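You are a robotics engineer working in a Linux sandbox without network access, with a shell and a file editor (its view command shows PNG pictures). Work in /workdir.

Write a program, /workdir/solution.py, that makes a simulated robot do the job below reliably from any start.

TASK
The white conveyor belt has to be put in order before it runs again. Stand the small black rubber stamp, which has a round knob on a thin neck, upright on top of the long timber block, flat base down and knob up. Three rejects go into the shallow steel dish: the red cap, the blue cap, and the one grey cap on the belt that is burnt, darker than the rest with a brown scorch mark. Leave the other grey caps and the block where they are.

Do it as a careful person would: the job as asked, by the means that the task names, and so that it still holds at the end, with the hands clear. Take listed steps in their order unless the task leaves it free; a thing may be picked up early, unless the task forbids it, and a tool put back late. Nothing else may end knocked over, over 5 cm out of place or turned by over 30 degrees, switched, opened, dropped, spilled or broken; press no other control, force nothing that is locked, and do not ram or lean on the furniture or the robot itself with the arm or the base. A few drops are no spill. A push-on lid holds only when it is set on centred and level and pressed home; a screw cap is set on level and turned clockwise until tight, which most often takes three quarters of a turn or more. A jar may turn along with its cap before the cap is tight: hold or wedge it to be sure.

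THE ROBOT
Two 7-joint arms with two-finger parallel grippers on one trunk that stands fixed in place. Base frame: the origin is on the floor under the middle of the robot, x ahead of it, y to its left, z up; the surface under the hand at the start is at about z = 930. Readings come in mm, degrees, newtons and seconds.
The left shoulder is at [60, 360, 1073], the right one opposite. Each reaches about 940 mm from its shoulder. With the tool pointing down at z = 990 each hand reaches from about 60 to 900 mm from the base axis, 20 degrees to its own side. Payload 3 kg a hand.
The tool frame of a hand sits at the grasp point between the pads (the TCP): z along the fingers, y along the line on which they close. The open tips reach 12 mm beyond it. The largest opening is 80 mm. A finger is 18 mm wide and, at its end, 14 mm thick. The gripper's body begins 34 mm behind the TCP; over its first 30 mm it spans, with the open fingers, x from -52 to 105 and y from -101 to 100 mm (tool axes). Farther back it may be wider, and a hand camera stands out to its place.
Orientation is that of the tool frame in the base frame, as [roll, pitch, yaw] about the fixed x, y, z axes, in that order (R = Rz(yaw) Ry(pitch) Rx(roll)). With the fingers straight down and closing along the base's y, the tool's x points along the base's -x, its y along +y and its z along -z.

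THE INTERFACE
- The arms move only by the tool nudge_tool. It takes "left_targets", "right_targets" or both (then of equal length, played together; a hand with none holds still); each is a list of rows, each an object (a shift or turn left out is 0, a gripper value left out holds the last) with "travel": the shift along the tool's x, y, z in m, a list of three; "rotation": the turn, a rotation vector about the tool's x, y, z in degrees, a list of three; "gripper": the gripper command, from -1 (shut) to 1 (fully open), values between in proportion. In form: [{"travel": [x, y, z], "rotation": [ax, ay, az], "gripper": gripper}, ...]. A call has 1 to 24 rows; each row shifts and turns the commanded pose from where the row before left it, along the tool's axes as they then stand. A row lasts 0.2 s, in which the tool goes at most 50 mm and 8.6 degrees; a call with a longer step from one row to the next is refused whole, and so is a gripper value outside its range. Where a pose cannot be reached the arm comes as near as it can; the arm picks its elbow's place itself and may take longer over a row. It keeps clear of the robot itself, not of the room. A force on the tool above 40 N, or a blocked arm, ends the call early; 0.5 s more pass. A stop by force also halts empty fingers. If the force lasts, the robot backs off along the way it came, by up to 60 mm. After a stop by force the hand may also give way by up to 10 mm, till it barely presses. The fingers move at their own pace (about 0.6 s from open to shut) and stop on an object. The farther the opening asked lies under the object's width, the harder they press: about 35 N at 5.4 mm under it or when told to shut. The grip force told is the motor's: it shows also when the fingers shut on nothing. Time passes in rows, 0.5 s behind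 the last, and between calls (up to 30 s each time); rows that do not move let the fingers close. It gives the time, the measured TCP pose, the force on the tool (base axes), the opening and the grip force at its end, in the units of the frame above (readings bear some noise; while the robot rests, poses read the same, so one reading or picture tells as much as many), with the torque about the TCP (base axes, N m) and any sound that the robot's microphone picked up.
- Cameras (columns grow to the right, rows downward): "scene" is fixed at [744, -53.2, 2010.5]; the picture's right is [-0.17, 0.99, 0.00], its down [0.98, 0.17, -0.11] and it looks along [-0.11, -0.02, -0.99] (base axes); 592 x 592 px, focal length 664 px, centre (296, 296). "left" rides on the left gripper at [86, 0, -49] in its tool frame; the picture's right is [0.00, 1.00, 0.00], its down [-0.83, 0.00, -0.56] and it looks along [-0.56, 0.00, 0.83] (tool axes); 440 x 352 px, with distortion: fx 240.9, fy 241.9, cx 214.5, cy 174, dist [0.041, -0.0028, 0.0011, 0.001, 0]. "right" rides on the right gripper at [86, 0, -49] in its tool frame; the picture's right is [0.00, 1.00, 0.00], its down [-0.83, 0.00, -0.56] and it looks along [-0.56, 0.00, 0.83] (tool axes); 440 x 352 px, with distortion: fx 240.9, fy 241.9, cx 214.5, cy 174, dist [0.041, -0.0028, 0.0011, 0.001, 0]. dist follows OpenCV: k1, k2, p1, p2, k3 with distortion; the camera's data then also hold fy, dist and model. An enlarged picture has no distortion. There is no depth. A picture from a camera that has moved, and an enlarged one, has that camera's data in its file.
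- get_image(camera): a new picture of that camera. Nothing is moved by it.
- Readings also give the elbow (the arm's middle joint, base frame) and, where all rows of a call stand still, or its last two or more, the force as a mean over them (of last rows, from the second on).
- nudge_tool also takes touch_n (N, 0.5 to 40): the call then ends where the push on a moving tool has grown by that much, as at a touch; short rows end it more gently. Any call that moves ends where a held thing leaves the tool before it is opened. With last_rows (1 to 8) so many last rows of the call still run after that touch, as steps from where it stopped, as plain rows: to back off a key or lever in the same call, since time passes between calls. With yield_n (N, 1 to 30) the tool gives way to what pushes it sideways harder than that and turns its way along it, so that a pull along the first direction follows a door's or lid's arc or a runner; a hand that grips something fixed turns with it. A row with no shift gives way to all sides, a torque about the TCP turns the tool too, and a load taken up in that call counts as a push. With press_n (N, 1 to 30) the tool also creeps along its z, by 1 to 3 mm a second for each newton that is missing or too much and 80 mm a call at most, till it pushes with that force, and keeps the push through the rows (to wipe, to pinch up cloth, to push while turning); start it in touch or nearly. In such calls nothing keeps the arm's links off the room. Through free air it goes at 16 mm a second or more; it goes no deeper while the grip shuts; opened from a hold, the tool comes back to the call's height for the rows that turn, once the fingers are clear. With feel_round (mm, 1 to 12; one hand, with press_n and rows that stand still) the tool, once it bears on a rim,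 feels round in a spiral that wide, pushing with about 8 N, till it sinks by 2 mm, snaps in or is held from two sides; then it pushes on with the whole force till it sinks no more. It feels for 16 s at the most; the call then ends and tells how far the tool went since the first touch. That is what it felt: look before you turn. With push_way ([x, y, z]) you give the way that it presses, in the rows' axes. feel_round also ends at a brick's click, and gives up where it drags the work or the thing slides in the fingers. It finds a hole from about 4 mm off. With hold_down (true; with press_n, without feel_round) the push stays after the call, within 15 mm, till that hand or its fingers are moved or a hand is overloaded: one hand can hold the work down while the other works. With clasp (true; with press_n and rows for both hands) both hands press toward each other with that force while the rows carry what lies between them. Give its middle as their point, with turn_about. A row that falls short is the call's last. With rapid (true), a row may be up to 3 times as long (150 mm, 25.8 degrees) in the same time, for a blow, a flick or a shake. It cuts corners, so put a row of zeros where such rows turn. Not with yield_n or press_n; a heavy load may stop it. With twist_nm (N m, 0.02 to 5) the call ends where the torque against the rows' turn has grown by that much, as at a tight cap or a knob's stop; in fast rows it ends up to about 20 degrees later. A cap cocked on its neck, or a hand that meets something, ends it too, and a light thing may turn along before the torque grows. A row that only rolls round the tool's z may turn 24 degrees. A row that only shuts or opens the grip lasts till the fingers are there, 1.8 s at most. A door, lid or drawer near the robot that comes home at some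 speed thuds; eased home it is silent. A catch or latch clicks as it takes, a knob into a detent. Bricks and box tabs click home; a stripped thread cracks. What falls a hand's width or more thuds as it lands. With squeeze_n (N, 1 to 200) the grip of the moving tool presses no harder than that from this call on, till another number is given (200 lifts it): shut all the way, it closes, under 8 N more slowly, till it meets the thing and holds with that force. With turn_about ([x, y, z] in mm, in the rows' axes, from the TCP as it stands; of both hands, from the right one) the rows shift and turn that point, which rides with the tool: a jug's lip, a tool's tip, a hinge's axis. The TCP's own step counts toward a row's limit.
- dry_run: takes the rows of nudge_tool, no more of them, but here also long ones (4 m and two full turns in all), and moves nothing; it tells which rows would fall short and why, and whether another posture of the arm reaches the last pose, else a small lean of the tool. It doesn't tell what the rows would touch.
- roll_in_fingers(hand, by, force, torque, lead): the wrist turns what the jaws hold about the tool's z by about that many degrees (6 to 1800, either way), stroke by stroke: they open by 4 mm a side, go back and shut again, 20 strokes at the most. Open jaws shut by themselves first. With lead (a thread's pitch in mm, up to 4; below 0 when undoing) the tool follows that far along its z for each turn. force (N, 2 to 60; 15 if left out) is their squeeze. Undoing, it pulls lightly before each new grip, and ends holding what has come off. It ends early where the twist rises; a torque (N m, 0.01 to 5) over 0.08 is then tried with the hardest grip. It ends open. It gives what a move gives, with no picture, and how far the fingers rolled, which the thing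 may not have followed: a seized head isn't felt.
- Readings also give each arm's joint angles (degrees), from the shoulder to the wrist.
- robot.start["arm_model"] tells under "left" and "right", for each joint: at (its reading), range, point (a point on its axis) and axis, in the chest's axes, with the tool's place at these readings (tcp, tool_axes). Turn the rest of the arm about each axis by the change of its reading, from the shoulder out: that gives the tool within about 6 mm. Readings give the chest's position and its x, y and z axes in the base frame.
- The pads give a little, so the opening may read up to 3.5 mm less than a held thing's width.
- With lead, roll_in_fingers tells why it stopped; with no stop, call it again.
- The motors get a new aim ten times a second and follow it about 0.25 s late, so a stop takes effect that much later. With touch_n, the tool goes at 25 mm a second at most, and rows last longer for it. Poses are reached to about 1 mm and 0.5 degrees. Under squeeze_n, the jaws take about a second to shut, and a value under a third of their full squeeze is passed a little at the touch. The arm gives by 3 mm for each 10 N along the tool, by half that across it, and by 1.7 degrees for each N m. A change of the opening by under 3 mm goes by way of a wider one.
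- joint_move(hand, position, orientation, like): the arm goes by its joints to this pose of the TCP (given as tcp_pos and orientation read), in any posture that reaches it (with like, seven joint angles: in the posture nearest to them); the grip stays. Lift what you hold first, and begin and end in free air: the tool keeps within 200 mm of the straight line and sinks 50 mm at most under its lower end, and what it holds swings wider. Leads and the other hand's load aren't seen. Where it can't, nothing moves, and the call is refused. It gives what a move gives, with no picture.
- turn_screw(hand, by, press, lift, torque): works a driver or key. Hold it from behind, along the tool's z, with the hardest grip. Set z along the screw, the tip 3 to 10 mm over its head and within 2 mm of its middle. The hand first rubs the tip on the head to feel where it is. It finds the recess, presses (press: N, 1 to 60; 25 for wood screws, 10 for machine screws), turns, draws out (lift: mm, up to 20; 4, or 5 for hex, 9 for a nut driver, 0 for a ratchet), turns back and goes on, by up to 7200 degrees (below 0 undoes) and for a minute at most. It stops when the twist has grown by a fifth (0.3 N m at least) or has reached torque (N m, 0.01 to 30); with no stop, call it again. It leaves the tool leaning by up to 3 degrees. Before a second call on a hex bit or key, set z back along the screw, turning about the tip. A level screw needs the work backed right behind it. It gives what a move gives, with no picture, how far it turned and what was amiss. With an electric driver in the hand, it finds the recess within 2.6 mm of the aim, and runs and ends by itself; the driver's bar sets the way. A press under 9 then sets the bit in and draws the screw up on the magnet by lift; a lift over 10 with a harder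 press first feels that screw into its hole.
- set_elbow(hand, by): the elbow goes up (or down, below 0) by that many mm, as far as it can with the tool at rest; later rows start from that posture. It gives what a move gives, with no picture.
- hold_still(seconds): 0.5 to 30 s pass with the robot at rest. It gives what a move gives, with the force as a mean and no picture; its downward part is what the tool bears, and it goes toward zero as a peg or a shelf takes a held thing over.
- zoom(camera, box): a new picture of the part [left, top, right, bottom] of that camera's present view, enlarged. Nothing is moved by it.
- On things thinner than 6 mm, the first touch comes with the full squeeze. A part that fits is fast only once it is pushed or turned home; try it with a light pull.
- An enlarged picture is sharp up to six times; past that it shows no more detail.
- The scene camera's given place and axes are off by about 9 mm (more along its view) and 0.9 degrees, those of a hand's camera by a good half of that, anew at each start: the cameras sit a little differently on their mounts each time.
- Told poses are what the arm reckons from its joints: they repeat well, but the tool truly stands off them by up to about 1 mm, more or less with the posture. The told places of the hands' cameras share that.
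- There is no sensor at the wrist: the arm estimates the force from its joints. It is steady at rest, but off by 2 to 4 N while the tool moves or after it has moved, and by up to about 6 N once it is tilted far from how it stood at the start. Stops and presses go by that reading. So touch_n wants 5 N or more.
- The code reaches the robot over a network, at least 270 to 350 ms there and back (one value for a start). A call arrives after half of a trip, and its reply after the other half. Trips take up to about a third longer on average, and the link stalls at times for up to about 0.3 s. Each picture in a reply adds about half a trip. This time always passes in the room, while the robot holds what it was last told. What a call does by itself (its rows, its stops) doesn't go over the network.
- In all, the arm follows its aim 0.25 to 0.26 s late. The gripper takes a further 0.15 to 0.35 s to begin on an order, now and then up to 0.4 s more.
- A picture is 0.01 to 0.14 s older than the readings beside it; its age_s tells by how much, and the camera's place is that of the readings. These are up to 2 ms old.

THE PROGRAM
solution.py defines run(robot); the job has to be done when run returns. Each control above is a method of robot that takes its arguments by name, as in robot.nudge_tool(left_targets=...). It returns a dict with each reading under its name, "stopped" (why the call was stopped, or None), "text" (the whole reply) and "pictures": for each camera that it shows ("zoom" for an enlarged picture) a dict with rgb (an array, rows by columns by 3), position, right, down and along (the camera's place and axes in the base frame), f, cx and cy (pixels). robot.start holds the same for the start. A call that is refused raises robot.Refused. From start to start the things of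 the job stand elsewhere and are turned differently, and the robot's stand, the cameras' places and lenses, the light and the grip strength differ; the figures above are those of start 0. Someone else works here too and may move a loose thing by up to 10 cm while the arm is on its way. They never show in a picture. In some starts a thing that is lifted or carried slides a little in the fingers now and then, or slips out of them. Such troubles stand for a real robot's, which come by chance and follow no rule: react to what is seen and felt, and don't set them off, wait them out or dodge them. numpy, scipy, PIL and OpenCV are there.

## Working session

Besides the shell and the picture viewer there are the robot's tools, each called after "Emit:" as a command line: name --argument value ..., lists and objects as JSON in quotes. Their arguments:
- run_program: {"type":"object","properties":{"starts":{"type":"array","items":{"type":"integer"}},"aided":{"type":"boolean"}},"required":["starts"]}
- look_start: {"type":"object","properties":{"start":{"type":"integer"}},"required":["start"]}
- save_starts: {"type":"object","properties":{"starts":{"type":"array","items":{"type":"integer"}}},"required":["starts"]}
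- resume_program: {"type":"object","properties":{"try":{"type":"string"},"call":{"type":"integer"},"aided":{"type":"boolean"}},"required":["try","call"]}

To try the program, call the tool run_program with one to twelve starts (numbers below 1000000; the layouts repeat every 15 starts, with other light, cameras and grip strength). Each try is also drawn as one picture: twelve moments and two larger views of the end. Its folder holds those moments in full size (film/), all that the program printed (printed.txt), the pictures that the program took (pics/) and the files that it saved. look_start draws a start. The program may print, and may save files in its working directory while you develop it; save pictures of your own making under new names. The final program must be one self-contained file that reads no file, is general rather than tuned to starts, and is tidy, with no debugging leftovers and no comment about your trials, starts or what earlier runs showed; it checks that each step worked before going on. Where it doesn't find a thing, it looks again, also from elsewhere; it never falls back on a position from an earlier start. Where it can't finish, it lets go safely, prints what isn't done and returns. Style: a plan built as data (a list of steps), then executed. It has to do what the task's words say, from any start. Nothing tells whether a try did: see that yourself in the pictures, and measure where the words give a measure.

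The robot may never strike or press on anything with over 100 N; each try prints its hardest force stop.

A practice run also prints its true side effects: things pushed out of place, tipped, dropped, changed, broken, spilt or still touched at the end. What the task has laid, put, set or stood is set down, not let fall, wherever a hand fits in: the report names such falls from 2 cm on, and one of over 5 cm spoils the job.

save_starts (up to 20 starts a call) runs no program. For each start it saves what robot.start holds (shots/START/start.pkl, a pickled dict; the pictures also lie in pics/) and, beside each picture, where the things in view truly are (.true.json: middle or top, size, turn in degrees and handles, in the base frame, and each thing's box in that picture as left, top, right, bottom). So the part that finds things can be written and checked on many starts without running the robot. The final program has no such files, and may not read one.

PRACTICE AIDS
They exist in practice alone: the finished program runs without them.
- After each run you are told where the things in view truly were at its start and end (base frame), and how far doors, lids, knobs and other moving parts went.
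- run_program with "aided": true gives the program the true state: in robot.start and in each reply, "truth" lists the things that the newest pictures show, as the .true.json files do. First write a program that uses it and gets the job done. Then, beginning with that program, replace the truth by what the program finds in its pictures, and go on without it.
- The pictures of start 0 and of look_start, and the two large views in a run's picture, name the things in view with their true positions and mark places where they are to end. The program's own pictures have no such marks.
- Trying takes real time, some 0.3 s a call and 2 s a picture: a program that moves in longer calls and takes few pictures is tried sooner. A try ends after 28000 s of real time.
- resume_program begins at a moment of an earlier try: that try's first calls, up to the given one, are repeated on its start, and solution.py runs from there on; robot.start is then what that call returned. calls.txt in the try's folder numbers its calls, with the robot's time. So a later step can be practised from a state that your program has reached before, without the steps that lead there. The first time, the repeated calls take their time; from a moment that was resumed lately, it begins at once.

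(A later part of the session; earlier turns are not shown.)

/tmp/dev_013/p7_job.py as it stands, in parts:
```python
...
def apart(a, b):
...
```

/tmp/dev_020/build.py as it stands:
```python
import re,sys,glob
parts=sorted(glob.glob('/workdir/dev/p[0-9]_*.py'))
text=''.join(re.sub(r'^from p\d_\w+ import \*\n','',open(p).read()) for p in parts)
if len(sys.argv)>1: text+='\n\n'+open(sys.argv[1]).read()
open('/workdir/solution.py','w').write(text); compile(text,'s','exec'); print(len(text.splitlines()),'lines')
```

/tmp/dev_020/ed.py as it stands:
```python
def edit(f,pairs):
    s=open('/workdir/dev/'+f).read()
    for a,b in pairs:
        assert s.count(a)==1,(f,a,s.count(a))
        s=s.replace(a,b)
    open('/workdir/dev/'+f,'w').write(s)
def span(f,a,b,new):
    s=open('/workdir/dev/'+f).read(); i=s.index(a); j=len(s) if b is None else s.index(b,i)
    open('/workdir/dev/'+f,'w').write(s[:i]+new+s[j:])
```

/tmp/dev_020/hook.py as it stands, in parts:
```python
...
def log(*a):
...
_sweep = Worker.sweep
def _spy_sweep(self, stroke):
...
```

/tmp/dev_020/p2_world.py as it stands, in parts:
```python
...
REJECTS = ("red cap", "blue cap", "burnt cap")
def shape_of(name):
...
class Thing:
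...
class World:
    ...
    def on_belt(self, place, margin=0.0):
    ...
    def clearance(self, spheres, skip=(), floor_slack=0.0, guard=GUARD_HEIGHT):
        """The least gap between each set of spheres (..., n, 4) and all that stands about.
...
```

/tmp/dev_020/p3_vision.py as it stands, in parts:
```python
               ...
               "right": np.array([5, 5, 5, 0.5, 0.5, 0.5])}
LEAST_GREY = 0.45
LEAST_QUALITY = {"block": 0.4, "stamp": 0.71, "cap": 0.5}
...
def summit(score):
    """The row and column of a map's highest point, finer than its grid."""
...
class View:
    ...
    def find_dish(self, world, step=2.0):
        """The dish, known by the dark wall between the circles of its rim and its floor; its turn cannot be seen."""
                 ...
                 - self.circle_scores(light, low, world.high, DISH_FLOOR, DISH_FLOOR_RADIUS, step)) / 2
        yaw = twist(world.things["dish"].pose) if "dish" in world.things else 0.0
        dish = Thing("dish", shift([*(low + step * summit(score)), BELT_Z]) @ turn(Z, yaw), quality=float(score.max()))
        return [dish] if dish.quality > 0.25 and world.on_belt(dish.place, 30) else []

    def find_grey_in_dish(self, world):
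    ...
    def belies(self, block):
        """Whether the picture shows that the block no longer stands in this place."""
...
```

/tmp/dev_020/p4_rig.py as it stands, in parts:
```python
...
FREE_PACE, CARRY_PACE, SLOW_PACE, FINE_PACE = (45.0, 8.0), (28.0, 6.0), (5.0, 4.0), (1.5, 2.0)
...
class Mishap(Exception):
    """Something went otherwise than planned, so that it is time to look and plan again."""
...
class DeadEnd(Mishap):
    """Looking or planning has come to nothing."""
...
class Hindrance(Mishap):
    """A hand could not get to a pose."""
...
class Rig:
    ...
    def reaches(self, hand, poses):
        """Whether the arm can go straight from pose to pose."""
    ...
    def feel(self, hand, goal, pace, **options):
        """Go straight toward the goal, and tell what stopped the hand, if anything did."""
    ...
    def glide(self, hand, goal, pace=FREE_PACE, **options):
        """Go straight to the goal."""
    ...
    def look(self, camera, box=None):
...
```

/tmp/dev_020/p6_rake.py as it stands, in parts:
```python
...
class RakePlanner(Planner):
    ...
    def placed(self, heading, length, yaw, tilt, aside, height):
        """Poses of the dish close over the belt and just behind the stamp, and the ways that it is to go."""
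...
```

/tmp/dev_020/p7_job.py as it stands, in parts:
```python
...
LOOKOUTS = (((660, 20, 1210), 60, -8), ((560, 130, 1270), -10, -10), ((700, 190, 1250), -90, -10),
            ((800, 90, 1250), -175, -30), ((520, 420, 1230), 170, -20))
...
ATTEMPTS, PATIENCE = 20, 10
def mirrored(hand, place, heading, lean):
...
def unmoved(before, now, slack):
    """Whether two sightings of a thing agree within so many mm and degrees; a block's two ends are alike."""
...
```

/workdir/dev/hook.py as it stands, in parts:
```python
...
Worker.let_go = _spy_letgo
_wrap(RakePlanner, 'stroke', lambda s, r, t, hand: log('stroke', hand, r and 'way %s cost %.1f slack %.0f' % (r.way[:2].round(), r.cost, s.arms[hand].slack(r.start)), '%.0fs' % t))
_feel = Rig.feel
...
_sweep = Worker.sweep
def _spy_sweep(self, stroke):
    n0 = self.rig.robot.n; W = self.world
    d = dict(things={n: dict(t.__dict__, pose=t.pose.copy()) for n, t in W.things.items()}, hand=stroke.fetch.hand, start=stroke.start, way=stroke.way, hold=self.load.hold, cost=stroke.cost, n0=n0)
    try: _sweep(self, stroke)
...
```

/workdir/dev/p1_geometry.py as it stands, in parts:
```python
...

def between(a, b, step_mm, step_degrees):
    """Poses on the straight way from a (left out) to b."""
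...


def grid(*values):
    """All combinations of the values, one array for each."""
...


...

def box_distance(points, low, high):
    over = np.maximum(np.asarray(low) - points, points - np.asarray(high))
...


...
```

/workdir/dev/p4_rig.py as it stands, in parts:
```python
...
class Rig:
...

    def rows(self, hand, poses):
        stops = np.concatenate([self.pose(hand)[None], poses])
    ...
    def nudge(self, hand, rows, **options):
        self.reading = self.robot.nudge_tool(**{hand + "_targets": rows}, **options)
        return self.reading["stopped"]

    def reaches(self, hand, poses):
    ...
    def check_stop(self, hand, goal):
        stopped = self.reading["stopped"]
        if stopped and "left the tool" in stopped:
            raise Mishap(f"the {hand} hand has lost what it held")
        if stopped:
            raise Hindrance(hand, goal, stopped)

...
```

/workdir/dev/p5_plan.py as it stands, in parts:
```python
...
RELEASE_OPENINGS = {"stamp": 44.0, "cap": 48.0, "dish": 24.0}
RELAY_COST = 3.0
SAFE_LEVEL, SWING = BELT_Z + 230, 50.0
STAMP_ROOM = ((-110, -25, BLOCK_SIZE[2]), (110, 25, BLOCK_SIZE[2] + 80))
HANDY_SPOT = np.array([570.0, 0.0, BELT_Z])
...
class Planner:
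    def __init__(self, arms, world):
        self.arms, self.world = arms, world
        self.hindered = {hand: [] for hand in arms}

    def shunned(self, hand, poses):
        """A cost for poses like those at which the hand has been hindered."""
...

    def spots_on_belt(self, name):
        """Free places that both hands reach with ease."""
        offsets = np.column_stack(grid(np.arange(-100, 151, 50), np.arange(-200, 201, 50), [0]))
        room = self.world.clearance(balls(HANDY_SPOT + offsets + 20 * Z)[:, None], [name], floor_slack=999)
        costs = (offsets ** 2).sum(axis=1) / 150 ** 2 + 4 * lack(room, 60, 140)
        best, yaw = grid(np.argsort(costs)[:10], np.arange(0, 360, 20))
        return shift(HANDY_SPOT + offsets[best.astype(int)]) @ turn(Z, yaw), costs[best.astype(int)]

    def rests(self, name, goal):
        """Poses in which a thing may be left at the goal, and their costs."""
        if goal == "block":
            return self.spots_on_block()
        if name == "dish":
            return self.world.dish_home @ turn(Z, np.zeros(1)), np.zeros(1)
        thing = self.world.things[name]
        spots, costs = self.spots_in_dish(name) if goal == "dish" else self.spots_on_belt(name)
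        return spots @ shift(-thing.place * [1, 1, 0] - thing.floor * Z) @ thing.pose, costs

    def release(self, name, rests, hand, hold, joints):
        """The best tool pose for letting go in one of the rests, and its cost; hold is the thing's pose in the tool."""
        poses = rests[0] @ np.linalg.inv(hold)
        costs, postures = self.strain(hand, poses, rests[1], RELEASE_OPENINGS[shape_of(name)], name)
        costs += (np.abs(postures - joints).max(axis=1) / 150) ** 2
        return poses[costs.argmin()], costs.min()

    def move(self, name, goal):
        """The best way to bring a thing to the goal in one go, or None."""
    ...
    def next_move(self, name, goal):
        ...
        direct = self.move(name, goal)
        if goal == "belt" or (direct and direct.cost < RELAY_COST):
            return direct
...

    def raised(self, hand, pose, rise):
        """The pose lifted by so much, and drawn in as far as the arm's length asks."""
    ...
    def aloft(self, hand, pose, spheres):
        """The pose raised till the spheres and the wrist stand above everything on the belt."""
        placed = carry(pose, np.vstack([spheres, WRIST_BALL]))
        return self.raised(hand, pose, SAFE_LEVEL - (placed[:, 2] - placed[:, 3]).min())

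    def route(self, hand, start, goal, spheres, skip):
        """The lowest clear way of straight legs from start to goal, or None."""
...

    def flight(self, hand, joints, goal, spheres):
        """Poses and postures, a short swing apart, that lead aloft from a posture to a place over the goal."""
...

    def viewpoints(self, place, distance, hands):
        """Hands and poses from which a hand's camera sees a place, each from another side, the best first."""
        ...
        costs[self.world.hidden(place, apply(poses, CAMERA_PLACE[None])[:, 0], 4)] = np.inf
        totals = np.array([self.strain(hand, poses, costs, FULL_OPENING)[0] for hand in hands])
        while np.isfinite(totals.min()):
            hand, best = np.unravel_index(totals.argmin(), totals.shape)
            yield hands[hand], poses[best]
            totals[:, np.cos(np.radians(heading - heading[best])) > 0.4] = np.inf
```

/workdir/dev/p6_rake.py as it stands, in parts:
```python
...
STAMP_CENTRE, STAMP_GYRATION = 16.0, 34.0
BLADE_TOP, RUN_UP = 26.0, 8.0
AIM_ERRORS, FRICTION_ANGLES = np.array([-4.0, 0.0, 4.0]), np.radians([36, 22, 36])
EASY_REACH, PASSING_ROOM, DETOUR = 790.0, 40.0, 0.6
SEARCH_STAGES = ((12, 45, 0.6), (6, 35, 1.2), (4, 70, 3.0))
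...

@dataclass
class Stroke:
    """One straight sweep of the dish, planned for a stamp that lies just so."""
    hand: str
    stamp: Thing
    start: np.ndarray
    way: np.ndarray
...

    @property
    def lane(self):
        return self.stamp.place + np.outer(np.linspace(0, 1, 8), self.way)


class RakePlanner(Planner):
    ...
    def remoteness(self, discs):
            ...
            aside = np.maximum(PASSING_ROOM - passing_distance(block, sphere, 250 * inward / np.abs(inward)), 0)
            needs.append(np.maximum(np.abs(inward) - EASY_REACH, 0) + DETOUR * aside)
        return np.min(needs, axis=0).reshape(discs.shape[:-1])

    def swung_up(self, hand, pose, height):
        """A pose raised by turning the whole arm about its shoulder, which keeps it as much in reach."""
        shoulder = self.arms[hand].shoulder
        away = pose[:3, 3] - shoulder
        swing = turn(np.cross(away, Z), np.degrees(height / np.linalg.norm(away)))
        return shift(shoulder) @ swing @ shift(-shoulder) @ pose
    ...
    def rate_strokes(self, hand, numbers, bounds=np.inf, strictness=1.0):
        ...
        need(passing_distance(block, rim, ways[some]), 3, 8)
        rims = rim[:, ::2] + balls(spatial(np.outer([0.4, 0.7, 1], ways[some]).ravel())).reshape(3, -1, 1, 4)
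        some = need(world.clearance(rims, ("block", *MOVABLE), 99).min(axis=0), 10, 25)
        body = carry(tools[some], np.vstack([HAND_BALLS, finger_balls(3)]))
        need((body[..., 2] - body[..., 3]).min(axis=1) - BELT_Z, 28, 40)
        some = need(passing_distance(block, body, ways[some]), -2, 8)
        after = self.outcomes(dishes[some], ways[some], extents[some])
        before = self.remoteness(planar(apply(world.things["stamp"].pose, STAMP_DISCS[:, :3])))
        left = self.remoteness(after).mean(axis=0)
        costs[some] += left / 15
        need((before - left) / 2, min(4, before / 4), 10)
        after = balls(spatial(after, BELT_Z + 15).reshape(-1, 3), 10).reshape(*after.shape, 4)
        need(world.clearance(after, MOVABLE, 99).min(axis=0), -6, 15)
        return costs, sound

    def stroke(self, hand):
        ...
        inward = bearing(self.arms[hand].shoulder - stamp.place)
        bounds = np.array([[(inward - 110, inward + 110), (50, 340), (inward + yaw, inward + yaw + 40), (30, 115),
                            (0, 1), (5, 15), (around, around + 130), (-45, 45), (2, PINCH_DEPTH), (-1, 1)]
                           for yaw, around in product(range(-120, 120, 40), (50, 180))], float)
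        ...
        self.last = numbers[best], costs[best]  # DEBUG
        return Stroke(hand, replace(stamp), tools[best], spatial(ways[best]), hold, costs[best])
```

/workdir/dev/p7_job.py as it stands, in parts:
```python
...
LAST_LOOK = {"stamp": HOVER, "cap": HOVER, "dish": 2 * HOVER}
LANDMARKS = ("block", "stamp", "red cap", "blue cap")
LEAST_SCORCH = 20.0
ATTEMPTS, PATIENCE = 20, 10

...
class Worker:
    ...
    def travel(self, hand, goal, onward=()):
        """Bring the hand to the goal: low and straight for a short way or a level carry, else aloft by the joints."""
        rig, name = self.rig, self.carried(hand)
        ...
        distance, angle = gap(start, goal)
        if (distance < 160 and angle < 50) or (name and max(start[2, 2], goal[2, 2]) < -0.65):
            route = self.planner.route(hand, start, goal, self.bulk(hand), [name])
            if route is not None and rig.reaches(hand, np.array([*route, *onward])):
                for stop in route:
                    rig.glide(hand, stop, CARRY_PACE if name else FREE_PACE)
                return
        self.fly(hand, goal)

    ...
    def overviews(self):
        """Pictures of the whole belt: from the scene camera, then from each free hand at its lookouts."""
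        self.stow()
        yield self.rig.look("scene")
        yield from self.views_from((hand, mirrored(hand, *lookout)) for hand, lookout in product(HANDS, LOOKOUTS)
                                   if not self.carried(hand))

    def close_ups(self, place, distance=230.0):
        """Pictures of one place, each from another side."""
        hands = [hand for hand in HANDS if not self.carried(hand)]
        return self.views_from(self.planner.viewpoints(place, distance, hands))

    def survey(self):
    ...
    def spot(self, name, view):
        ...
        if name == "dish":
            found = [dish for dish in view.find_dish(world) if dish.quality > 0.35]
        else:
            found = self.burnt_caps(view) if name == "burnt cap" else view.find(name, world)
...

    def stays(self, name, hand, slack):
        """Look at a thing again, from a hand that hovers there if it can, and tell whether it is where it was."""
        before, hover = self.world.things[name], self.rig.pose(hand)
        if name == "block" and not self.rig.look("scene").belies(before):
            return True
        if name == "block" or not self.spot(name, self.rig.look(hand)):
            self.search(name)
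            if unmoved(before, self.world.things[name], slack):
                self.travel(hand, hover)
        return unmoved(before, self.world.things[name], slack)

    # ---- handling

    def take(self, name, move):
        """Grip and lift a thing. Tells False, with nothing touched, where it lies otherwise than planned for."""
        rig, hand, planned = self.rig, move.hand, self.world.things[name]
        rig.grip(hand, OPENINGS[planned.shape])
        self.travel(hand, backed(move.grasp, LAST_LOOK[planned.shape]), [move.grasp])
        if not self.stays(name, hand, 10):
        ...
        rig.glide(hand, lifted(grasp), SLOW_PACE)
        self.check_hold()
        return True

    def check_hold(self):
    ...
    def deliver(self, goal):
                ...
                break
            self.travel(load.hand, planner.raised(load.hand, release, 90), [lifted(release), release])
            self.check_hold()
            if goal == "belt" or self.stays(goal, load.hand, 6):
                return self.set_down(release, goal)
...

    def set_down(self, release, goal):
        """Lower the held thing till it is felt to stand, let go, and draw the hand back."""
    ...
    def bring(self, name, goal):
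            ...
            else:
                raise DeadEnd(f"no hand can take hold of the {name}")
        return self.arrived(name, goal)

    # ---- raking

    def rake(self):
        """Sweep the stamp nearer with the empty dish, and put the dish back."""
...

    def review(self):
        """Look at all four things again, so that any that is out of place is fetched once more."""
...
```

```bash
cd /workdir/dev; cat > /tmp/e.py <<'E'
from ed import *
span('p1_geometry.py','def between','def grid','''def partway(a, b, shares):
    """Poses at these shares of the straight way from a to b."""
    poses = shift(a[:3, 3] + np.outer(shares, b[:3, 3] - a[:3, 3]))
    spin = rotation_vector(a[:3, :3].T @ b[:3, :3])
    poses[:, :3, :3] = a[:3, :3] @ Rotation.from_rotvec(np.outer(shares, spin), degrees=True).as_matrix()
    return poses


def between(a, b, step_mm, step_degrees):
    """Poses, a step apart, on the straight way from a (left out) to b."""
    distance, angle = gap(a, b)
    count = max(1, int(np.ceil(max(distance / step_mm, angle / step_degrees))))
    return partway(a, b, np.arange(1, count + 1) / count)


''')
edit('p3_vision.py',[('''        yaw = twist(world.things["dish"].pose) if "dish" in world.things else 0.0
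        dish = Thing("dish", shift([*(low + step * summit(score)), BELT_Z]) @ turn(Z, yaw), quality=float(score.max()))
        return [dish] if dish.quality > 0.25 and world.on_belt(dish.place, 30) else []
''','''        score *= world.on_belt(low + step * np.dstack(np.indices(score.shape)), 30)
        last = world.things.get("dish")
        pose = shift([*(low + step * summit(score)), BELT_Z]) @ turn(Z, twist(last.pose) if last else 0.0)
        dish = Thing("dish", pose, quality=float(score.max()))
        return [dish] if dish.quality > (LEAST_DISH_AGAIN if last and apart(last, dish) < 6 else LEAST_DISH) else []
'''),('LEAST_GREY = 0.45','LEAST_GREY, LEAST_DISH, LEAST_DISH_AGAIN = 0.45, 0.33, 0.16')])
edit('p5_plan.py',[('''        self.hindered = {hand: [] for hand in arms}
''','''        self.hindered = {hand: [] for hand in arms}
        self.reserved = np.empty((0, 3))
'''),('RELAY_COST = 3.0','RELAY_COST = 3.0\nELBOW_ROOM = {"stamp": 60.0, "cap": 60.0, "dish": 100.0}\nBENDS = (0.0, 0.2, -0.2, 0.45, -0.45)')])
span('p5_plan.py','    def spots_on_belt','    def release','''    def spots_on_belt(self, name):
        """Free places that both hands reach with ease, clear of the reserved ones and of the dish's home."""
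        world, least = self.world, ELBOW_ROOM[shape_of(name)]
        places = HANDY_SPOT + np.column_stack(grid(np.arange(-100, 151, 50), np.arange(-200, 201, 50), [0]))
        kept = [*self.reserved, *([] if name == "dish" or world.dish_home is None else [world.dish_home[:3, 3]])]
        room = np.min([world.clearance(balls(places + 20 * Z)[:, None], [name], floor_slack=999),
                       *(np.linalg.norm(places - place, axis=1) - DISH_RADIUS for place in kept)], axis=0)
        costs = ((places - HANDY_SPOT) ** 2).sum(axis=1) / 150 ** 2 + 4 * lack(room, least, least + 80)
        best, yaw = grid(np.argsort(costs)[:10], np.arange(0, 360, 20))
        return shift(places[best.astype(int)]) @ turn(Z, yaw), costs[best.astype(int)]

    def spots_at_home(self):
        """The dish's poses in its own place, if that is free; the less turned the better."""
        yaw, home = np.arange(-180, 180, 10), self.world.dish_home
        room = self.world.clearance(balls([home[:3, 3] + 20 * Z], DISH_RADIUS)[None], ["dish"], 999, guard=-999)[0]
        return home @ turn(Z, yaw), (yaw / 20) ** 2 + lack(room, -5, 0)

    def rests(self, name, goal):
        """Poses in which a thing may be left at the goal, and their costs."""
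        if goal in ("block", "home"):
            return self.spots_on_block() if goal == "block" else self.spots_at_home()
        thing = self.world.things[name]
        spots, costs = self.spots_in_dish(name) if goal == "dish" else self.spots_on_belt(name)
        return spots @ shift(-thing.place * [1, 1, 0] - thing.floor * Z) @ thing.pose, costs

''')
span('p5_plan.py','        if goal == "belt" or (direct and','    def raised','''        relay = None if direct and direct.cost < RELAY_COST else self.move(name, "belt")
        if relay is None:
            return direct
        thing = self.world.things[name]
        self.world.things[name] = replace(thing, pose=relay.rest, floor=BELT_Z)
        onward = self.move(name, goal)
        self.world.things[name] = thing
        if onward and (direct is None or relay.cost + onward.cost + RELAY_COST < direct.cost):
            return relay
        return direct

''')
span('p5_plan.py','    def route','    def flight','''    def routes(self, hand, start, goal, spheres, skip):
        """Clear ways of straight legs from start to goal, the lowest first; some bend round what stands between."""
        wanted = min(20, self.world.clearance(carry(np.array([start, goal]), spheres), skip).min() - 1)
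        aside = np.cross(Z, goal[:3, 3] - start[:3, 3])
        for height, bend in product(np.arange(min(start[2, 3], goal[2, 3]), BELT_Z + 400, 25), BENDS):
            first, last = (self.raised(hand, end, height - end[2, 3]) for end in (start, goal))
            middle = shift(bend * aside) @ partway(first, last, [0.5])[0] if bend else last
            if bend and (np.linalg.norm(aside) < 160 or self.arms[hand].slack(middle) < 10):
                continue
            stops = [start, first, middle, last, goal]
            legs = [(a, b) for a, b in zip(stops, stops[1:]) if a is not b]
            way = np.concatenate([between(a, b, 15, 6) for a, b in legs])
            if self.world.clearance(carry(way, spheres), skip).min() > wanted:
                yield np.array([b for _, b in legs])

''')
edit('p6_rake.py',[('''            needs.append(np.maximum(np.abs(inward) - EASY_REACH, 0) + DETOUR * aside)
        return np.min(needs, axis=0).reshape(discs.shape[:-1])
''','''            needs.append(np.maximum(np.abs(inward) - EASY_REACH, 0) + DETOUR * aside)
        hemmed = np.maximum(HAND_ROOM - block.distance(spatial(middle, BELT_Z + 15)), 0) / 2
        return (np.min(needs, axis=0) + hemmed).reshape(discs.shape[:-1])
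'''),('EASY_REACH, PASSING_ROOM, DETOUR = 790.0, 40.0, 0.6','EASY_REACH, PASSING_ROOM, HAND_ROOM, DETOUR = 790.0, 40.0, 80.0, 0.6'),
('BLADE_TOP, RUN_UP = 26.0, 8.0','BLADE_TOP, RUN_UP, SKIP_HEIGHT = 26.0, 8.0, 38.0'),
('''    def swung_up(self, hand, pose, height):
        """A pose raised by turning the whole arm about its shoulder, which keeps it as much in reach."""''','''    def swung_up(self, hand, pose):
        """A pose raised so that the dish passes over the stamp; turned about the shoulder, it stays as well in reach."""'''),
('np.degrees(height / np.linalg.norm(away))','np.degrees(SKIP_HEIGHT / np.linalg.norm(away))'),
('''        rims = rim[:, ::2] + balls(spatial(np.outer([0.4, 0.7, 1], ways[some]).ravel())).reshape(3, -1, 1, 4)
''','''        rims = rim[:, ::3] + balls(spatial(np.outer(np.linspace(0, 1, 6), ways[some]).ravel())).reshape(6, -1, 1, 4)
'''),
('''        need((body[..., 2] - body[..., 3]).min(axis=1) - BELT_Z, 28, 40)
''','''        need(lowest(body) - BELT_Z, 28, 40)
        need(lowest(carry(np.linalg.inv(dishes[some]) @ tools[some], HAND_BALLS)), 10, 22)
'''),
('''        before = self.remoteness(planar(apply(world.things["stamp"].pose, STAMP_DISCS[:, :3])))
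        left = self.remoteness(after).mean(axis=0)
''','''        discs = planar(apply(world.things["stamp"].pose, STAMP_DISCS[:, :3]))
        before, left = self.remoteness(discs), self.remoteness(after).mean(axis=0)
'''),
('''        after = balls(spatial(after, BELT_Z + 15).reshape(-1, 3), 10).reshape(*after.shape, 4)
        need(world.clearance(after, MOVABLE, 99).min(axis=0), -6, 15)
''','''        need(np.abs(after - planar(world.dish_home[:3, 3])).min(axis=(0, 2)) / 3, 30, 45)
        trail = np.concatenate([after, (2 * after + discs) / 3])
        trail = balls(spatial(trail, BELT_Z + 15).reshape(-1, 3), 10).reshape(*trail.shape, 4)
        need(world.clearance(trail, ("block", *MOVABLE), 99).min(axis=0), -6, 15)
        need(block.distance(trail[..., :3]).min(axis=(0, 2)), 0, 10)
'''),('(30, 115)','(30, 100)'),('(-45, 45)','(-36, 36)'),('replace(stamp), tools','stamp.place, tools'),
('''    """One straight sweep of the dish, planned for a stamp that lies just so."""
    hand: str
    stamp: Thing
''','''    """One straight sweep of the dish: the stamp's place, the tool's first pose and way, and the dish's pose in it."""
    hand: str
    place: np.ndarray
'''),('self.stamp.place + np.outer','self.place + np.outer'),
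('''        return Stroke(hand, stamp.place, tools[best], spatial(ways[best]), hold, costs[best])
''','''        return Stroke(hand, stamp.place, tools[best], spatial(ways[best]), hold, costs[best])

    def gate(self, stroke):
        """Where the dish enters and leaves a stroke's lane: over whichever end is the nearer to the dish."""
        ends, dish = (stroke.start, shift(stroke.way) @ stroke.start), self.world.things["dish"]
        return self.swung_up(stroke.hand, min(ends, key=lambda end: np.linalg.norm(end[:3, 3] - dish.place)))

    def fetch(self, stroke):
        """The best way to pinch the dish as a stroke needs it, or None."""
        dish, gate = self.world.things["dish"], self.gate(stroke)
        grasps = dish.pose @ turn(Z, np.arange(0, 360, 5)) @ np.linalg.inv(stroke.hold)
        turns = np.linalg.norm(rotation_vector(gate[:3, :3].T @ grasps[:, :3, :3]), axis=1)
        costs, joints = self.strain(stroke.hand, grasps, (turns / 90) ** 2, OPENINGS["dish"], "dish")
        costs += (np.abs(joints - self.postures(stroke.hand, gate[None])[0]).max(axis=1) / 100) ** 2
        return Move(stroke.hand, "home", grasps[costs.argmin()], dish.pose, costs.min()) if costs.min() < np.inf else None
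''')])
edit('p1_geometry.py',[('''def box_distance''','''def lowest(spheres):
    return (spheres[..., 2] - spheres[..., 3]).min(axis=-1)


def box_distance''')])
edit('p5_plan.py',[('''        placed = carry(pose, np.vstack([spheres, WRIST_BALL]))
        return self.raised(hand, pose, SAFE_LEVEL - (placed[:, 2] - placed[:, 3]).min())
''','''        return self.raised(hand, pose, SAFE_LEVEL - lowest(carry(pose, np.vstack([spheres, WRIST_BALL]))))
''')])

# ---- the job
edit('p7_job.py',[('''LANDMARKS =''','''ARRIVAL_HEIGHTS = {"block": 90.0, "dish": 45.0, "belt": LIFT, "home": LIFT}
LANDMARKS ='''),('ATTEMPTS, PATIENCE = 20, 10','LANE_WIDTH = 110.0\nATTEMPTS, PATIENCE = 30, 16'),
('''        if (distance < 160 and angle < 50) or (name and max(start[2, 2], goal[2, 2]) < -0.65):
            route = self.planner.route(hand, start, goal, self.bulk(hand), [name])
            if route is not None and rig.reaches(hand, np.array([*route, *onward])):
                for stop in route:
                    rig.glide(hand, stop, CARRY_PACE if name else FREE_PACE)
                return
''','''        if (distance < 160 and angle < 50) or name == "dish" or (name and max(start[2, 2], goal[2, 2]) < -0.65):
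            for route in islice(self.planner.routes(hand, start, goal, self.bulk(hand), [name]), 6):
                if rig.reaches(hand, np.array([*route, *onward])):
                    for stop in route:
                        rig.glide(hand, stop, CARRY_PACE if name else FREE_PACE)
                    return
'''),
('''"""Bring the hand to the goal: low and straight for a short way or a level carry, else aloft by the joints."""''','''"""Bring the hand to the goal: low and straight for a short way or with a load, else aloft by the joints."""'''),
('''            found = [dish for dish in view.find_dish(world) if dish.quality > 0.35]
''','''            found = view.find_dish(world)
'''),
('''        yield from self.views_from((hand, mirrored(hand, *lookout)) for hand, lookout in product(HANDS, LOOKOUTS)
                                   if not self.carried(hand))
''','''        yield from self.views_from((hand, mirrored(hand, *lookout)) for hand, lookout in product(HANDS, LOOKOUTS))
'''),('from each free hand at','from each hand at'),
('''        hands = [hand for hand in HANDS if not self.carried(hand)]
        return self.views_from(self.planner.viewpoints(place, distance, hands))
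''','''        return self.views_from(self.planner.viewpoints(place, distance))
'''),
('planner.raised(load.hand, release, 90), [lifted(release), release])','planner.raised(load.hand, release, ARRIVAL_HEIGHTS[goal]),\n                        [lifted(release), release])'),
('if goal == "belt" or self.stays(goal, load.hand, 6):','if goal in ("belt", "home") or self.stays(goal, load.hand, 6):'),
('''    def set_down(self''','''    def put_aside(self):
        """Put down what is held: the dish in its own place if the hand can, and anything else on a free spot."""
        if self.load.name == "dish":
            with suppress(DeadEnd):
                return self.deliver("home")
        self.deliver("belt")

    def set_down(self'''),
('''                    self.check_hold()
                    self.deliver("belt")
''','''                    self.check_hold()
                    self.put_aside()
''')])
edit('p5_plan.py',[('def viewpoints(self, place, distance, hands)','def viewpoints(self, place, distance)'),('FULL_OPENING)[0] for hand in hands])','FULL_OPENING)[0] for hand in HANDS])'),('yield hands[hand]','yield HANDS[hand]')])
span('p7_job.py','    def stays','    # ---- handling','''    def stays(self, name, hand, slack):
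        """Look at a thing again, from a hand that hovers there if it can, and tell whether it is where it was.

        A hand with a load does not go searching: the load is to be put down first.
        """
        before, hover = self.world.things[name], self.rig.pose(hand)
        if name == "block" and not self.rig.look("scene").belies(before):
            return True
        if name == "block" or not any(self.spot(name, self.rig.look(camera)) for camera in (hand, "scene")):
            if self.load:
                self.mislaid.add(name)
                raise Mishap(f"the {name} is not seen where it was")
            self.search(name)
            if unmoved(before, self.world.things[name], slack):
                self.travel(hand, hover)
        return unmoved(before, self.world.things[name], slack)

''')
span('p7_job.py','    def rake(self)','    def review','''    def clear_away(self, places):
        """Move the rejects that lie near these places to free spots, and tell whether any was moved."""
        self.planner.reserved, moved = places, False
        for name in REJECTS:
            cap = self.world.things.get(name)
            near = cap and np.linalg.norm(cap.place - places, axis=1).min() < LANE_WIDTH
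            move = near and self.planner.move(name, "belt")
            moved |= bool(move and self.carry_out(name, move))
        return moved

    def rake(self):
        """Clear the stamp's way, sweep it nearer with the empty dish, and see where things then lie."""
        world, planner = self.world, self.planner
        place = world.things["stamp"].place
        if self.clear_away(place[None]):
            return
        self.locate("dish")
        if self.caps_in_dish():
            raise DeadEnd("the stamp lies out of reach, and the dish is no longer free to serve as a rake")
        stroke = planner.best_stroke()
        if stroke is None:
            raise DeadEnd("the stamp lies out of reach, even for the dish as a rake")
        self.clear_away(stroke.lane)
        fetch = planner.fetch(stroke)
        if fetch is None:
            self.carry_out("dish", planner.move("dish", "belt") or unreachable("dish"))
            fetch = planner.fetch(stroke) or unreachable("dish")
        gate = planner.gate(stroke)
        if self.take("dish", fetch):
            self.sweep(stroke, gate)
            self.put_aside()
            self.stow()
            scene = self.rig.look("scene")
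            for name in MOVABLE:
                self.spot(name, scene)

    def sweep(self, stroke, gate):
        """Pass the dish low over the stamp, dip it in behind and draw it along; a firm touch ends the dip or draw."""
        rig, planner, hand, stamp = self.rig, self.planner, stroke.hand, self.world.things["stamp"]
        self.travel(hand, gate, [planner.swung_up(hand, stroke.start), stroke.start])
        self.check_hold()
        self.mislaid.add("stamp")
        rig.feel(hand, planner.swung_up(hand, stroke.start), CARRY_PACE)
        if not rig.stopped:
            rig.feel(hand, stroke.start, SLOW_PACE, touch_n=12)
        self.check_hold()
        dipped = rig.pose(hand)
        if gap(dipped, stroke.start)[0] < 12:
            rig.feel(hand, shift(stroke.way) @ dipped, SLOW_PACE, touch_n=25)
            stamp.pose = shift((rig.pose(hand) - dipped)[:3, 3] * [1, 1, 0]) @ stamp.pose
            self.check_hold()
            rig.glide(hand, shift(-8 * unit(stroke.way)) @ rig.pose(hand), SLOW_PACE)
        rig.glide(hand, planner.swung_up(hand, rig.pose(hand)), CARRY_PACE)
        rig.glide(hand, gate, CARRY_PACE)
        self.check_hold()

    def return_dish(self):
        """One try at putting the dish back, if it has served as a rake; tells whether it is seen to be in its place."""
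        self.locate("dish")
        if self.dish_borrowed:
            self.carry_out("dish", self.planner.next_move("dish", "home") or unreachable("dish"))
        return not self.dish_borrowed

''')
edit('p7_job.py',[('''            else:
                raise DeadEnd(f"no hand can take hold of the {name}")
''','''            else:
                unreachable(name)
'''),('''@dataclass
class Load''','''def unreachable(name):
    raise DeadEnd(f"no hand can take hold of the {name} and bring it where it has to go")


@dataclass
class Load''')])
edit('p4_rig.py',[('''    def rows(self''','''    @property
    def stopped(self):
        return self.reading["stopped"]

    def rows(self'''),('''        self.reading = self.robot.nudge_tool(**{hand + "_targets": rows}, **options)
        return self.reading["stopped"]''','''        self.reading = self.robot.nudge_tool(**{hand + "_targets": rows}, **options)
        return self.stopped'''),('''                break
        return self.reading["stopped"]''','''                break
        return self.stopped'''),('''        stopped = self.reading["stopped"]
        if stopped and "left the tool" in stopped:
            raise Mishap(f"the {hand} hand has lost what it held")
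        if stopped:
            raise Hindrance(hand, goal, stopped)''','''        if self.stopped and "left the tool" in self.stopped:
            raise Mishap(f"the {hand} hand has lost what it held")
        if self.stopped:
            raise Hindrance(hand, goal, self.stopped)''')])
edit('p6_rake.py',[('''    def gate(self''','''    def best_stroke(self):
        """The best sweep for the nearer hand, or failing that for the other one, or None."""
        place = self.world.things["stamp"].place
        hands = sorted(HANDS, key=lambda hand: np.linalg.norm(place - self.arms[hand].shoulder))
        return next(filter(None, map(self.stroke, hands)), None)

    def gate(self''')])
edit('hook.py',[('def _spy_sweep(self, stroke):','def _spy_sweep(self, stroke, gate):'),('stroke.fetch.hand','stroke.hand'),('_sweep(self, stroke)\n','_sweep(self, stroke, gate)\n'),
 ("r.cost, s.arms[hand].slack(r.start)), '%.0fs' % t))","r.cost, s.arms[hand].slack(r.start)), r and np.round(s.last[0] * [1, 1, 1, 1, 100, 1, 1, 1, 1, 10]).astype(int), '%.0fs' % t))\n_wrap(Worker, 'fly', lambda s, r, t, hand, goal: s.carried(hand) and log('  FLEW with', s.load.name))")])
E
./py /tmp/e.py; export OMP_NUM_THREADS=1; time (./py rtest.py /tmp/a.png 4 40 31 40 31 > /tmp/o1.txt &  ./py rtest.py /tmp/b.png 4 35 43 35 31 40 > /tmp/o2.txt; wait); cat /tmp/o1.txt /tmp/o2.txt
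```

```text
40 l 16.3 sl 1.5 [240 240 136  89  58  14  99  27   2   0] -> [943 -88] [ 930 -111] [ 929 -118] hold [] 11s
40 r 0.7 sl 31.1 [-181  210 -198   95   18    5  114   31    9    7] -> [759 -57] [761 -56] [768 -58] hold (3.5, 'r') 9s
31 l 12.7 sl 1.6 [224 286 120  88  49  15  89  35   3   0] -> [866 -59] [868 -63] [869 -67] hold (7.2, 'r') 12s
40 l 15.2 sl 1.6 [239 267 131  89  50  15  98  25   2  -4] -> [ 935 -117] [ 915 -141] [ 916 -145] hold [] 11s
40 r 0.5 sl 11.9 [-163  112 -211   81   92    5   94   35    9  -10] -> [ 856 -172] [ 846 -179] [ 843 -183] hold (0.1, 'r') 8s
31 l 12.1 sl 1.8 [226 308 118  88  44  15  89  36   2  -9] -> [859 -80] [862 -83] [861 -88] hold (5.0, 'r') 10s
35 l 4.3 sl 8.3 [243 340 125  83  31  11  98  27   2  -5] -> [ 804 -124] [ 805 -124] [ 800 -111] hold (0.5, 'r') 11s
43 l 0.7 sl 15.1 [ 91 232 203  58  69   5 261 -30   9  -9] -> [820 267] [815 271] [821 278] hold (0.4, 'l') 10s
35 l 4.3 sl 7.2 [244 340 125  83  32  12  93  31   7  -9] -> [ 808 -126] [ 809 -125] [ 798 -108] hold (0.9, 'r') 11s
31 none 10s
40 l 15.7 sl 1.5 [239 272 131  88  55  15 100  23   2  -1] -> [ 929 -115] [ 922 -131] [ 920 -137] hold [] 10s
40 r 0.8 sl 28.5 [-180  205 -198   94   21    5  117   28    9   -2] -> [758 -72] [766 -66] [767 -68] hold (1.8, 'r') 9s
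real	1m3.280s
user	1m58.358s
sys	0m5.201s
```

```bash
cd /workdir/dev; cat > /tmp/e.py <<'E'
from ed import *
edit('p6_rake.py',[('''        """The best sweep for the nearer hand, or failing that for the other one, or None."""
        place = self.world.things["stamp"].place
        hands = sorted(HANDS, key=lambda hand: np.linalg.norm(place - self.arms[hand].shoulder))
        return next(filter(None, map(self.stroke, hands)), None)
''','''        """The best sweep of three searches, two of them for the nearer hand; or None."""
        place = self.world.things["stamp"].place
        near, far = sorted(HANDS, key=lambda hand: np.linalg.norm(place - self.arms[hand].shoulder))
        return min(filter(None, map(self.stroke, (near, near, far))), key=lambda stroke: stroke.cost, default=None)
''')])
E
./py /tmp/e.py; python3 build.py hook.py
```

```text
1942 lines
```

Emit:
run_program --starts '[31,35,40,43,46,50,85,80]'

```text
start 31: the program ran to its end; ended at 474 s after 228 calls; force stops 0; side effects: none; picture: runs/023_start31/film.png
truly, at the start (base frame, mm): rubber stamp middle [985.0, 99.0, 945.0], turned 41.0 degrees; tall timber block middle [921.0, 172.0, 975.0], turned 41.0 degrees; moulded cap middle [796.0, -9.0, 941.0], turned -47.0 degrees; steel parts dish middle [718.0, -200.0, 951.0], turned -9.0 degrees; moulded cap middle [707.0, 72.0, 941.0], turned -71.0 degrees; burnt cap middle [867.0, -233.0, 942.0], turned 150.0 degrees
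truly, at the end (base frame, mm): rubber stamp middle [923.0, 171.0, 1059.0], turned 42.0 degrees; tall timber block middle [921.0, 172.0, 975.0], turned 42.0 degrees; moulded cap middle [707.0, -162.0, 955.0], turned -6.0 degrees; steel parts dish middle [723.0, -191.0, 951.0], turned -9.0 degrees; moulded cap middle [755.0, -190.0, 955.0], turned -71.0 degrees; burnt cap middle [708.0, -216.0, 956.0], turned 30.0 degrees
truly, parts that move: conveyor emergency stop slides from 0 (shut) to 8 (open) mm: 0 at the start, 0 to 0 on the way, 0 at the end
All done.

start 35: the program ran to its end; ended at 509 s after 239 calls; force stops 0; side effects: none; picture: runs/023_start35/film.png
truly, at the start (base frame, mm): rubber stamp middle [994.0, 147.0, 945.0], turned 64.0 degrees; tall timber block middle [907.0, 190.0, 975.0], turned 64.0 degrees; moulded cap middle [612.0, -87.0, 941.0], turned 46.0 degrees; steel parts dish middle [598.0, -373.0, 951.0], turned 51.0 degrees; moulded cap middle [573.0, 50.0, 941.0], turned -70.0 degrees; burnt cap middle [817.0, -283.0, 942.0], turned 150.0 degrees
truly, at the end (base frame, mm): rubber stamp middle [906.0, 191.0, 1059.0], turned 84.0 degrees; tall timber block middle [907.0, 190.0, 975.0], turned 64.0 degrees; moulded cap middle [582.0, -345.0, 955.0], turned -34.0 degrees; steel parts dish middle [599.0, -371.0, 951.0], turned 53.0 degrees; moulded cap middle [630.0, -372.0, 955.0], turned -91.0 degrees; burnt cap middle [588.0, -393.0, 956.0], turned -144.0 degrees
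truly, parts that move: conveyor emergency stop slides from 0 (shut) to 8 (open) mm: 0 at the start, 0 to 0 on the way, 0 at the end
Trying to put the red cap into the dish: the dish is not seen where it was
All done.

start 40: the program ran to its end; ended at 539 s after 179 calls; force stops 1, the hardest at 40 N; side effects: dish was pushed out of place; cap was pushed out of place; cap was pushed out of place; picture: runs/023_start40/film.png
truly, at the start (base frame, mm): rubber stamp middle [1001.0, 59.0, 945.0], turned 56.0 degrees; tall timber block middle [921.0, 113.0, 975.0], turned 56.0 degrees; moulded cap middle [630.0, 96.0, 941.0], turned -144.0 degrees; steel parts dish middle [621.0, -222.0, 951.0], turned -106.0 degrees; moulded cap middle [603.0, 350.0, 941.0], turned 13.0 degrees; burnt cap middle [817.0, -233.0, 942.0], turned 150.0 degrees; moulded cap middle [813.0, -327.0, 942.0], turned 170.0 degrees
truly, at the end (base frame, mm): rubber stamp middle [961.0, -76.0, 945.0], turned 145.0 degrees; tall timber block middle [921.0, 113.0, 975.0], turned 56.0 degrees; moulded cap middle [630.0, 96.0, 941.0], turned -144.0 degrees; steel parts dish middle [1057.0, -171.0, 959.0], turned -93.0 degrees; moulded cap middle [603.0, 350.0, 941.0], turned 13.0 degrees; burnt cap middle [623.0, 10.0, 942.0], turned -158.0 degrees
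truly, parts that move: conveyor emergency stop slides from 0 (shut) to 8 (open) mm: 0 at the start, 0 to 0 on the way, 0 at the end
p and bring it where it has to go
Trying to put the burnt cap into the dish: no hand can take hold of the burnt cap and bring it where it has to go
Trying to stand the stamp on the block: no hand can take hold of the dish and bring it where it has to go
Trying to stand the stamp on the block: no hand can take hold of the dish and bring it where it has to go
Trying to stand the stamp on the block: no hand can take hold of the dish and bring it where it has to go
Trying to stand the stamp on the block: no hand can take hold of the dish and bring it where it has to go
Trying to leave the dish in its place: no hand can take hold of the dish and bring it where it has to go
Trying to leave the dish in its place: no hand can take hold of the dish and bring it where it has to go
Trying to leave the dish in its place: no hand can take hold of the dish and bring it where it has to go
Trying to leave the dish in its place: no hand can take hold of the dish and bring it where it has to go
Trying to put the red cap into the dish: no hand can take hold of the red cap and bring it where it has to go
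Trying to put the red cap into the dish: no hand can take hold of the red cap and bring it where it has to go
Trying to put the red cap into the dish: no hand can take hold of the red cap and bring it where it has to go
Trying to put the red cap into the dish: no hand can take hold of the red cap and bring it where it has to go
Trying to put the blue cap into the dish: no hand can take hold of the blue cap and bring it where it has to go
Trying to put the blue cap into the dish: no hand can take hold of the blue cap and bring it where it has to go
Trying to put the blue cap into the dish: no hand can take hold of the blue cap and bring it where it has to go
Trying to put the blue cap into the dish: no hand can take hold of the blue cap and bring it where it has to go
Trying to put the burnt cap into the dish: no hand can take hold of the burnt cap and bring it where it has to go
Trying to put the burnt cap into the dish: no hand can take hold of the burnt cap and bring it where it has to go
Trying to put the burnt cap into the dish: no hand can take hold of the burnt cap and bring it where it has to go
Trying to put the burnt cap into the dish: no hand can take hold of the burnt cap and bring it where it has to go
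Not done: stand the stamp on the block; leave the dish in its place; put the red cap into the dish; put the blue cap into the dish; put the burnt cap into the dish

start 43: the program ran to its end; ended at 1712 s after 919 calls; force stops 0; side effects: none; picture: runs/023_start43/film.png
truly, at the start (base frame, mm): rubber stamp middle [882.0, 74.0, 945.0], turned 91.0 degrees; tall timber block middle [785.0, 73.0, 975.0], turned 91.0 degrees; moulded cap middle [654.0, -59.0, 941.0], turned -87.0 degrees; steel parts dish middle [514.0, -179.0, 951.0], turned -107.0 degrees; moulded cap middle [600.0, 198.0, 941.0], turned -150.0 degrees; burnt cap middle [767.0, -133.0, 942.0], turned 150.0 degrees
truly, at the end (base frame, mm): rubber stamp middle [782.0, 71.0, 1059.0], turned 108.0 degrees; tall timber block middle [785.0, 73.0, 975.0], turned 91.0 degrees; moulded cap middle [526.0, -174.0, 955.0], turned -87.0 degrees; steel parts dish middle [497.0, -172.0, 951.0], turned -120.0 degrees; moulded cap middle [481.0, -199.0, 955.0], turned 150.0 degrees; burnt cap middle [479.0, -137.0, 956.0], turned -133.0 degrees
truly, parts that move: conveyor emergency stop slides from 0 (shut) to 8 (open) mm: 0 at the start, 0 to 0 on the way, 0 at the end
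Trying to stand the stamp on the block: the left hand has lost what it held
Trying to put the blue cap into the dish: the dish is not seen where it was
Trying to put the blue cap into the dish: the dish is not seen where it was
Trying to put the blue cap into the dish: the dish is not seen where it was
Trying to put the blue cap into the dish: the dish is not seen where it was
Trying to put the blue cap into the dish: the dish is not seen where it was
Trying to put the blue cap into the dish: the dish is not seen where it was
Trying to put the blue cap into the dish: the dish is not seen where it was
Trying to put the blue cap into the dish: the dish is not seen where it was
Trying to put the blue cap into the dish: the dish is not seen where it was
Trying to put the blue cap into the dish: the dish is not seen where it was
Trying to put the blue cap into the dish: the dish is not seen where it was
Trying to put the blue cap into the dish: the dish is not seen where it was
Trying to put the blue cap into the dish: the dish is not seen where it was
Trying to put the blue cap into the dish: the dish is not seen where it was
Trying to put the blue cap into the dish: the dish is not seen where it was
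Trying to put the blue cap into the dish: the dish is not seen where it was
All done.

start 46: the program ran to its end; ended at 878 s after 370 calls; force stops 0; side effects: none; picture: runs/023_start46/film.png
truly, at the start (base frame, mm): rubber stamp middle [985.0, 99.0, 945.0], turned 41.0 degrees; tall timber block middle [921.0, 172.0, 975.0], turned 41.0 degrees; moulded cap middle [796.0, -9.0, 941.0], turned -47.0 degrees; steel parts dish middle [718.0, -200.0, 951.0], turned -9.0 degrees; moulded cap middle [707.0, 72.0, 941.0], turned -71.0 degrees; burnt cap middle [867.0, -233.0, 942.0], turned 150.0 degrees
truly, at the end (base frame, mm): rubber stamp middle [937.0, 187.0, 1059.0], turned 52.0 degrees; tall timber block middle [961.0, 202.0, 975.0], turned 38.0 degrees; moulded cap middle [705.0, -227.0, 955.0], turned -1.0 degrees; steel parts dish middle [721.0, -202.0, 951.0], turned 85.0 degrees; moulded cap middle [752.0, -199.0, 955.0], turned -90.0 degrees; burnt cap middle [707.0, -171.0, 956.0], turned 65.0 degrees
truly, parts that move: belt speed dial turns from 0 (shut) to 120 (open) degrees: 0 at the start, 0 to 0 on the way, 0 at the end; belt direction switch turns from 0 (shut) to 90 (open) degrees: 0 at the start, 0 to 0 on the way, 0 at the end; conveyor emergency stop slides from 0 (shut) to 8 (open) mm: 0 at the start, 0 to 0 on the way, 0 at the end; conveyor power switch turns from 0 (shut) to 90 (open) degrees: 0 at the start, 0 to 0 on the way, 0 at the end
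Trying to stand the stamp on the block: the dish has slipped out of the fingers
Trying to stand the stamp on the block: the right hand cannot go on: its aim is out of reach
Trying to stand the stamp on the block: the block is not seen where it was
All done.

start 50: the program ran to its end; ended at 481 s after 216 calls; force stops 0; side effects: none; picture: runs/023_start50/film.png
truly, at the start (base frame, mm): rubber stamp middle [994.0, 147.0, 945.0], turned 64.0 degrees; tall timber block middle [907.0, 190.0, 975.0], turned 64.0 degrees; moulded cap middle [612.0, -87.0, 941.0], turned 46.0 degrees; steel parts dish middle [598.0, -373.0, 951.0], turned 51.0 degrees; moulded cap middle [573.0, 50.0, 941.0], turned -70.0 degrees; burnt cap middle [817.0, -283.0, 942.0], turned 150.0 degrees
truly, at the end (base frame, mm): rubber stamp middle [911.0, 192.0, 1059.0], turned 84.0 degrees; tall timber block middle [907.0, 190.0, 975.0], turned 64.0 degrees; moulded cap middle [587.0, -343.0, 955.0], turned -13.0 degrees; steel parts dish middle [604.0, -369.0, 951.0], turned 57.0 degrees; moulded cap middle [633.0, -372.0, 955.0], turned -90.0 degrees; burnt cap middle [586.0, -400.0, 956.0], turned -150.0 degrees
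truly, parts that move: conveyor emergency stop slides from 0 (shut) to 8 (open) mm: 0 at the start, 0 to 0 on the way, 0 at the end
Trying to stand the stamp on the block: the stamp has slipped out of the fingers
All done.

start 85: the program ran to its end; ended at 493 s after 234 calls; force stops 0; side effects: none; picture: runs/023_start85/film.png
truly, at the start (base frame, mm): rubber stamp middle [1001.0, 59.0, 945.0], turned 56.0 degrees; tall timber block middle [921.0, 113.0, 975.0], turned 56.0 degrees; moulded cap middle [630.0, 96.0, 941.0], turned -144.0 degrees; steel parts dish middle [621.0, -222.0, 951.0], turned -106.0 degrees; moulded cap middle [603.0, 350.0, 941.0], turned 13.0 degrees; burnt cap middle [817.0, -233.0, 942.0], turned 150.0 degrees
truly, at the end (base frame, mm): rubber stamp middle [923.0, 114.0, 1059.0], turned 76.0 degrees; tall timber block middle [924.0, 116.0, 975.0], turned 56.0 degrees; moulded cap middle [665.0, -217.0, 955.0], turned -144.0 degrees; steel parts dish middle [632.0, -217.0, 951.0], turned -100.0 degrees; moulded cap middle [618.0, -191.0, 955.0], turned 99.0 degrees; burnt cap middle [616.0, -242.0, 956.0], turned 144.0 degrees
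truly, parts that move: conveyor emergency stop slides from 0 (shut) to 8 (open) mm: 0 at the start, 0 to 0 on the way, 0 at the end
Trying to stand the stamp on the block: the dish has slipped out of the fingers
All done.

start 80: the program ran to its end; ended at 716 s after 297 calls; force stops 0; side effects: none; picture: runs/023_start80/film.png
truly, at the start (base frame, mm): rubber stamp middle [994.0, 147.0, 945.0], turned 64.0 degrees; tall timber block middle [907.0, 190.0, 975.0], turned 64.0 degrees; moulded cap middle [612.0, -87.0, 941.0], turned 46.0 degrees; steel parts dish middle [598.0, -373.0, 951.0], turned 51.0 degrees; moulded cap middle [573.0, 50.0, 941.0], turned -70.0 degrees; burnt cap middle [817.0, -283.0, 942.0], turned 150.0 degrees
truly, at the end (base frame, mm): rubber stamp middle [909.0, 190.0, 1059.0], turned 87.0 degrees; tall timber block middle [907.0, 190.0, 975.0], turned 64.0 degrees; moulded cap middle [586.0, -347.0, 955.0], turned -13.0 degrees; steel parts dish middle [602.0, -375.0, 951.0], turned 155.0 degrees; moulded cap middle [633.0, -374.0, 955.0], turned -30.0 degrees; burnt cap middle [585.0, -404.0, 956.0], turned -150.0 degrees
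truly, parts that move: conveyor emergency stop slides from 0 (shut) to 8 (open) mm: 0 at the start, 0 to 0 on the way, 0 at the end
Trying to stand the stamp on the block: the dish has slipped out of the fingers
Trying to stand the stamp on the block: the left hand has lost what it held
Trying to stand the stamp on the block: the fingers shut to 0 mm on the dish
All done.
```

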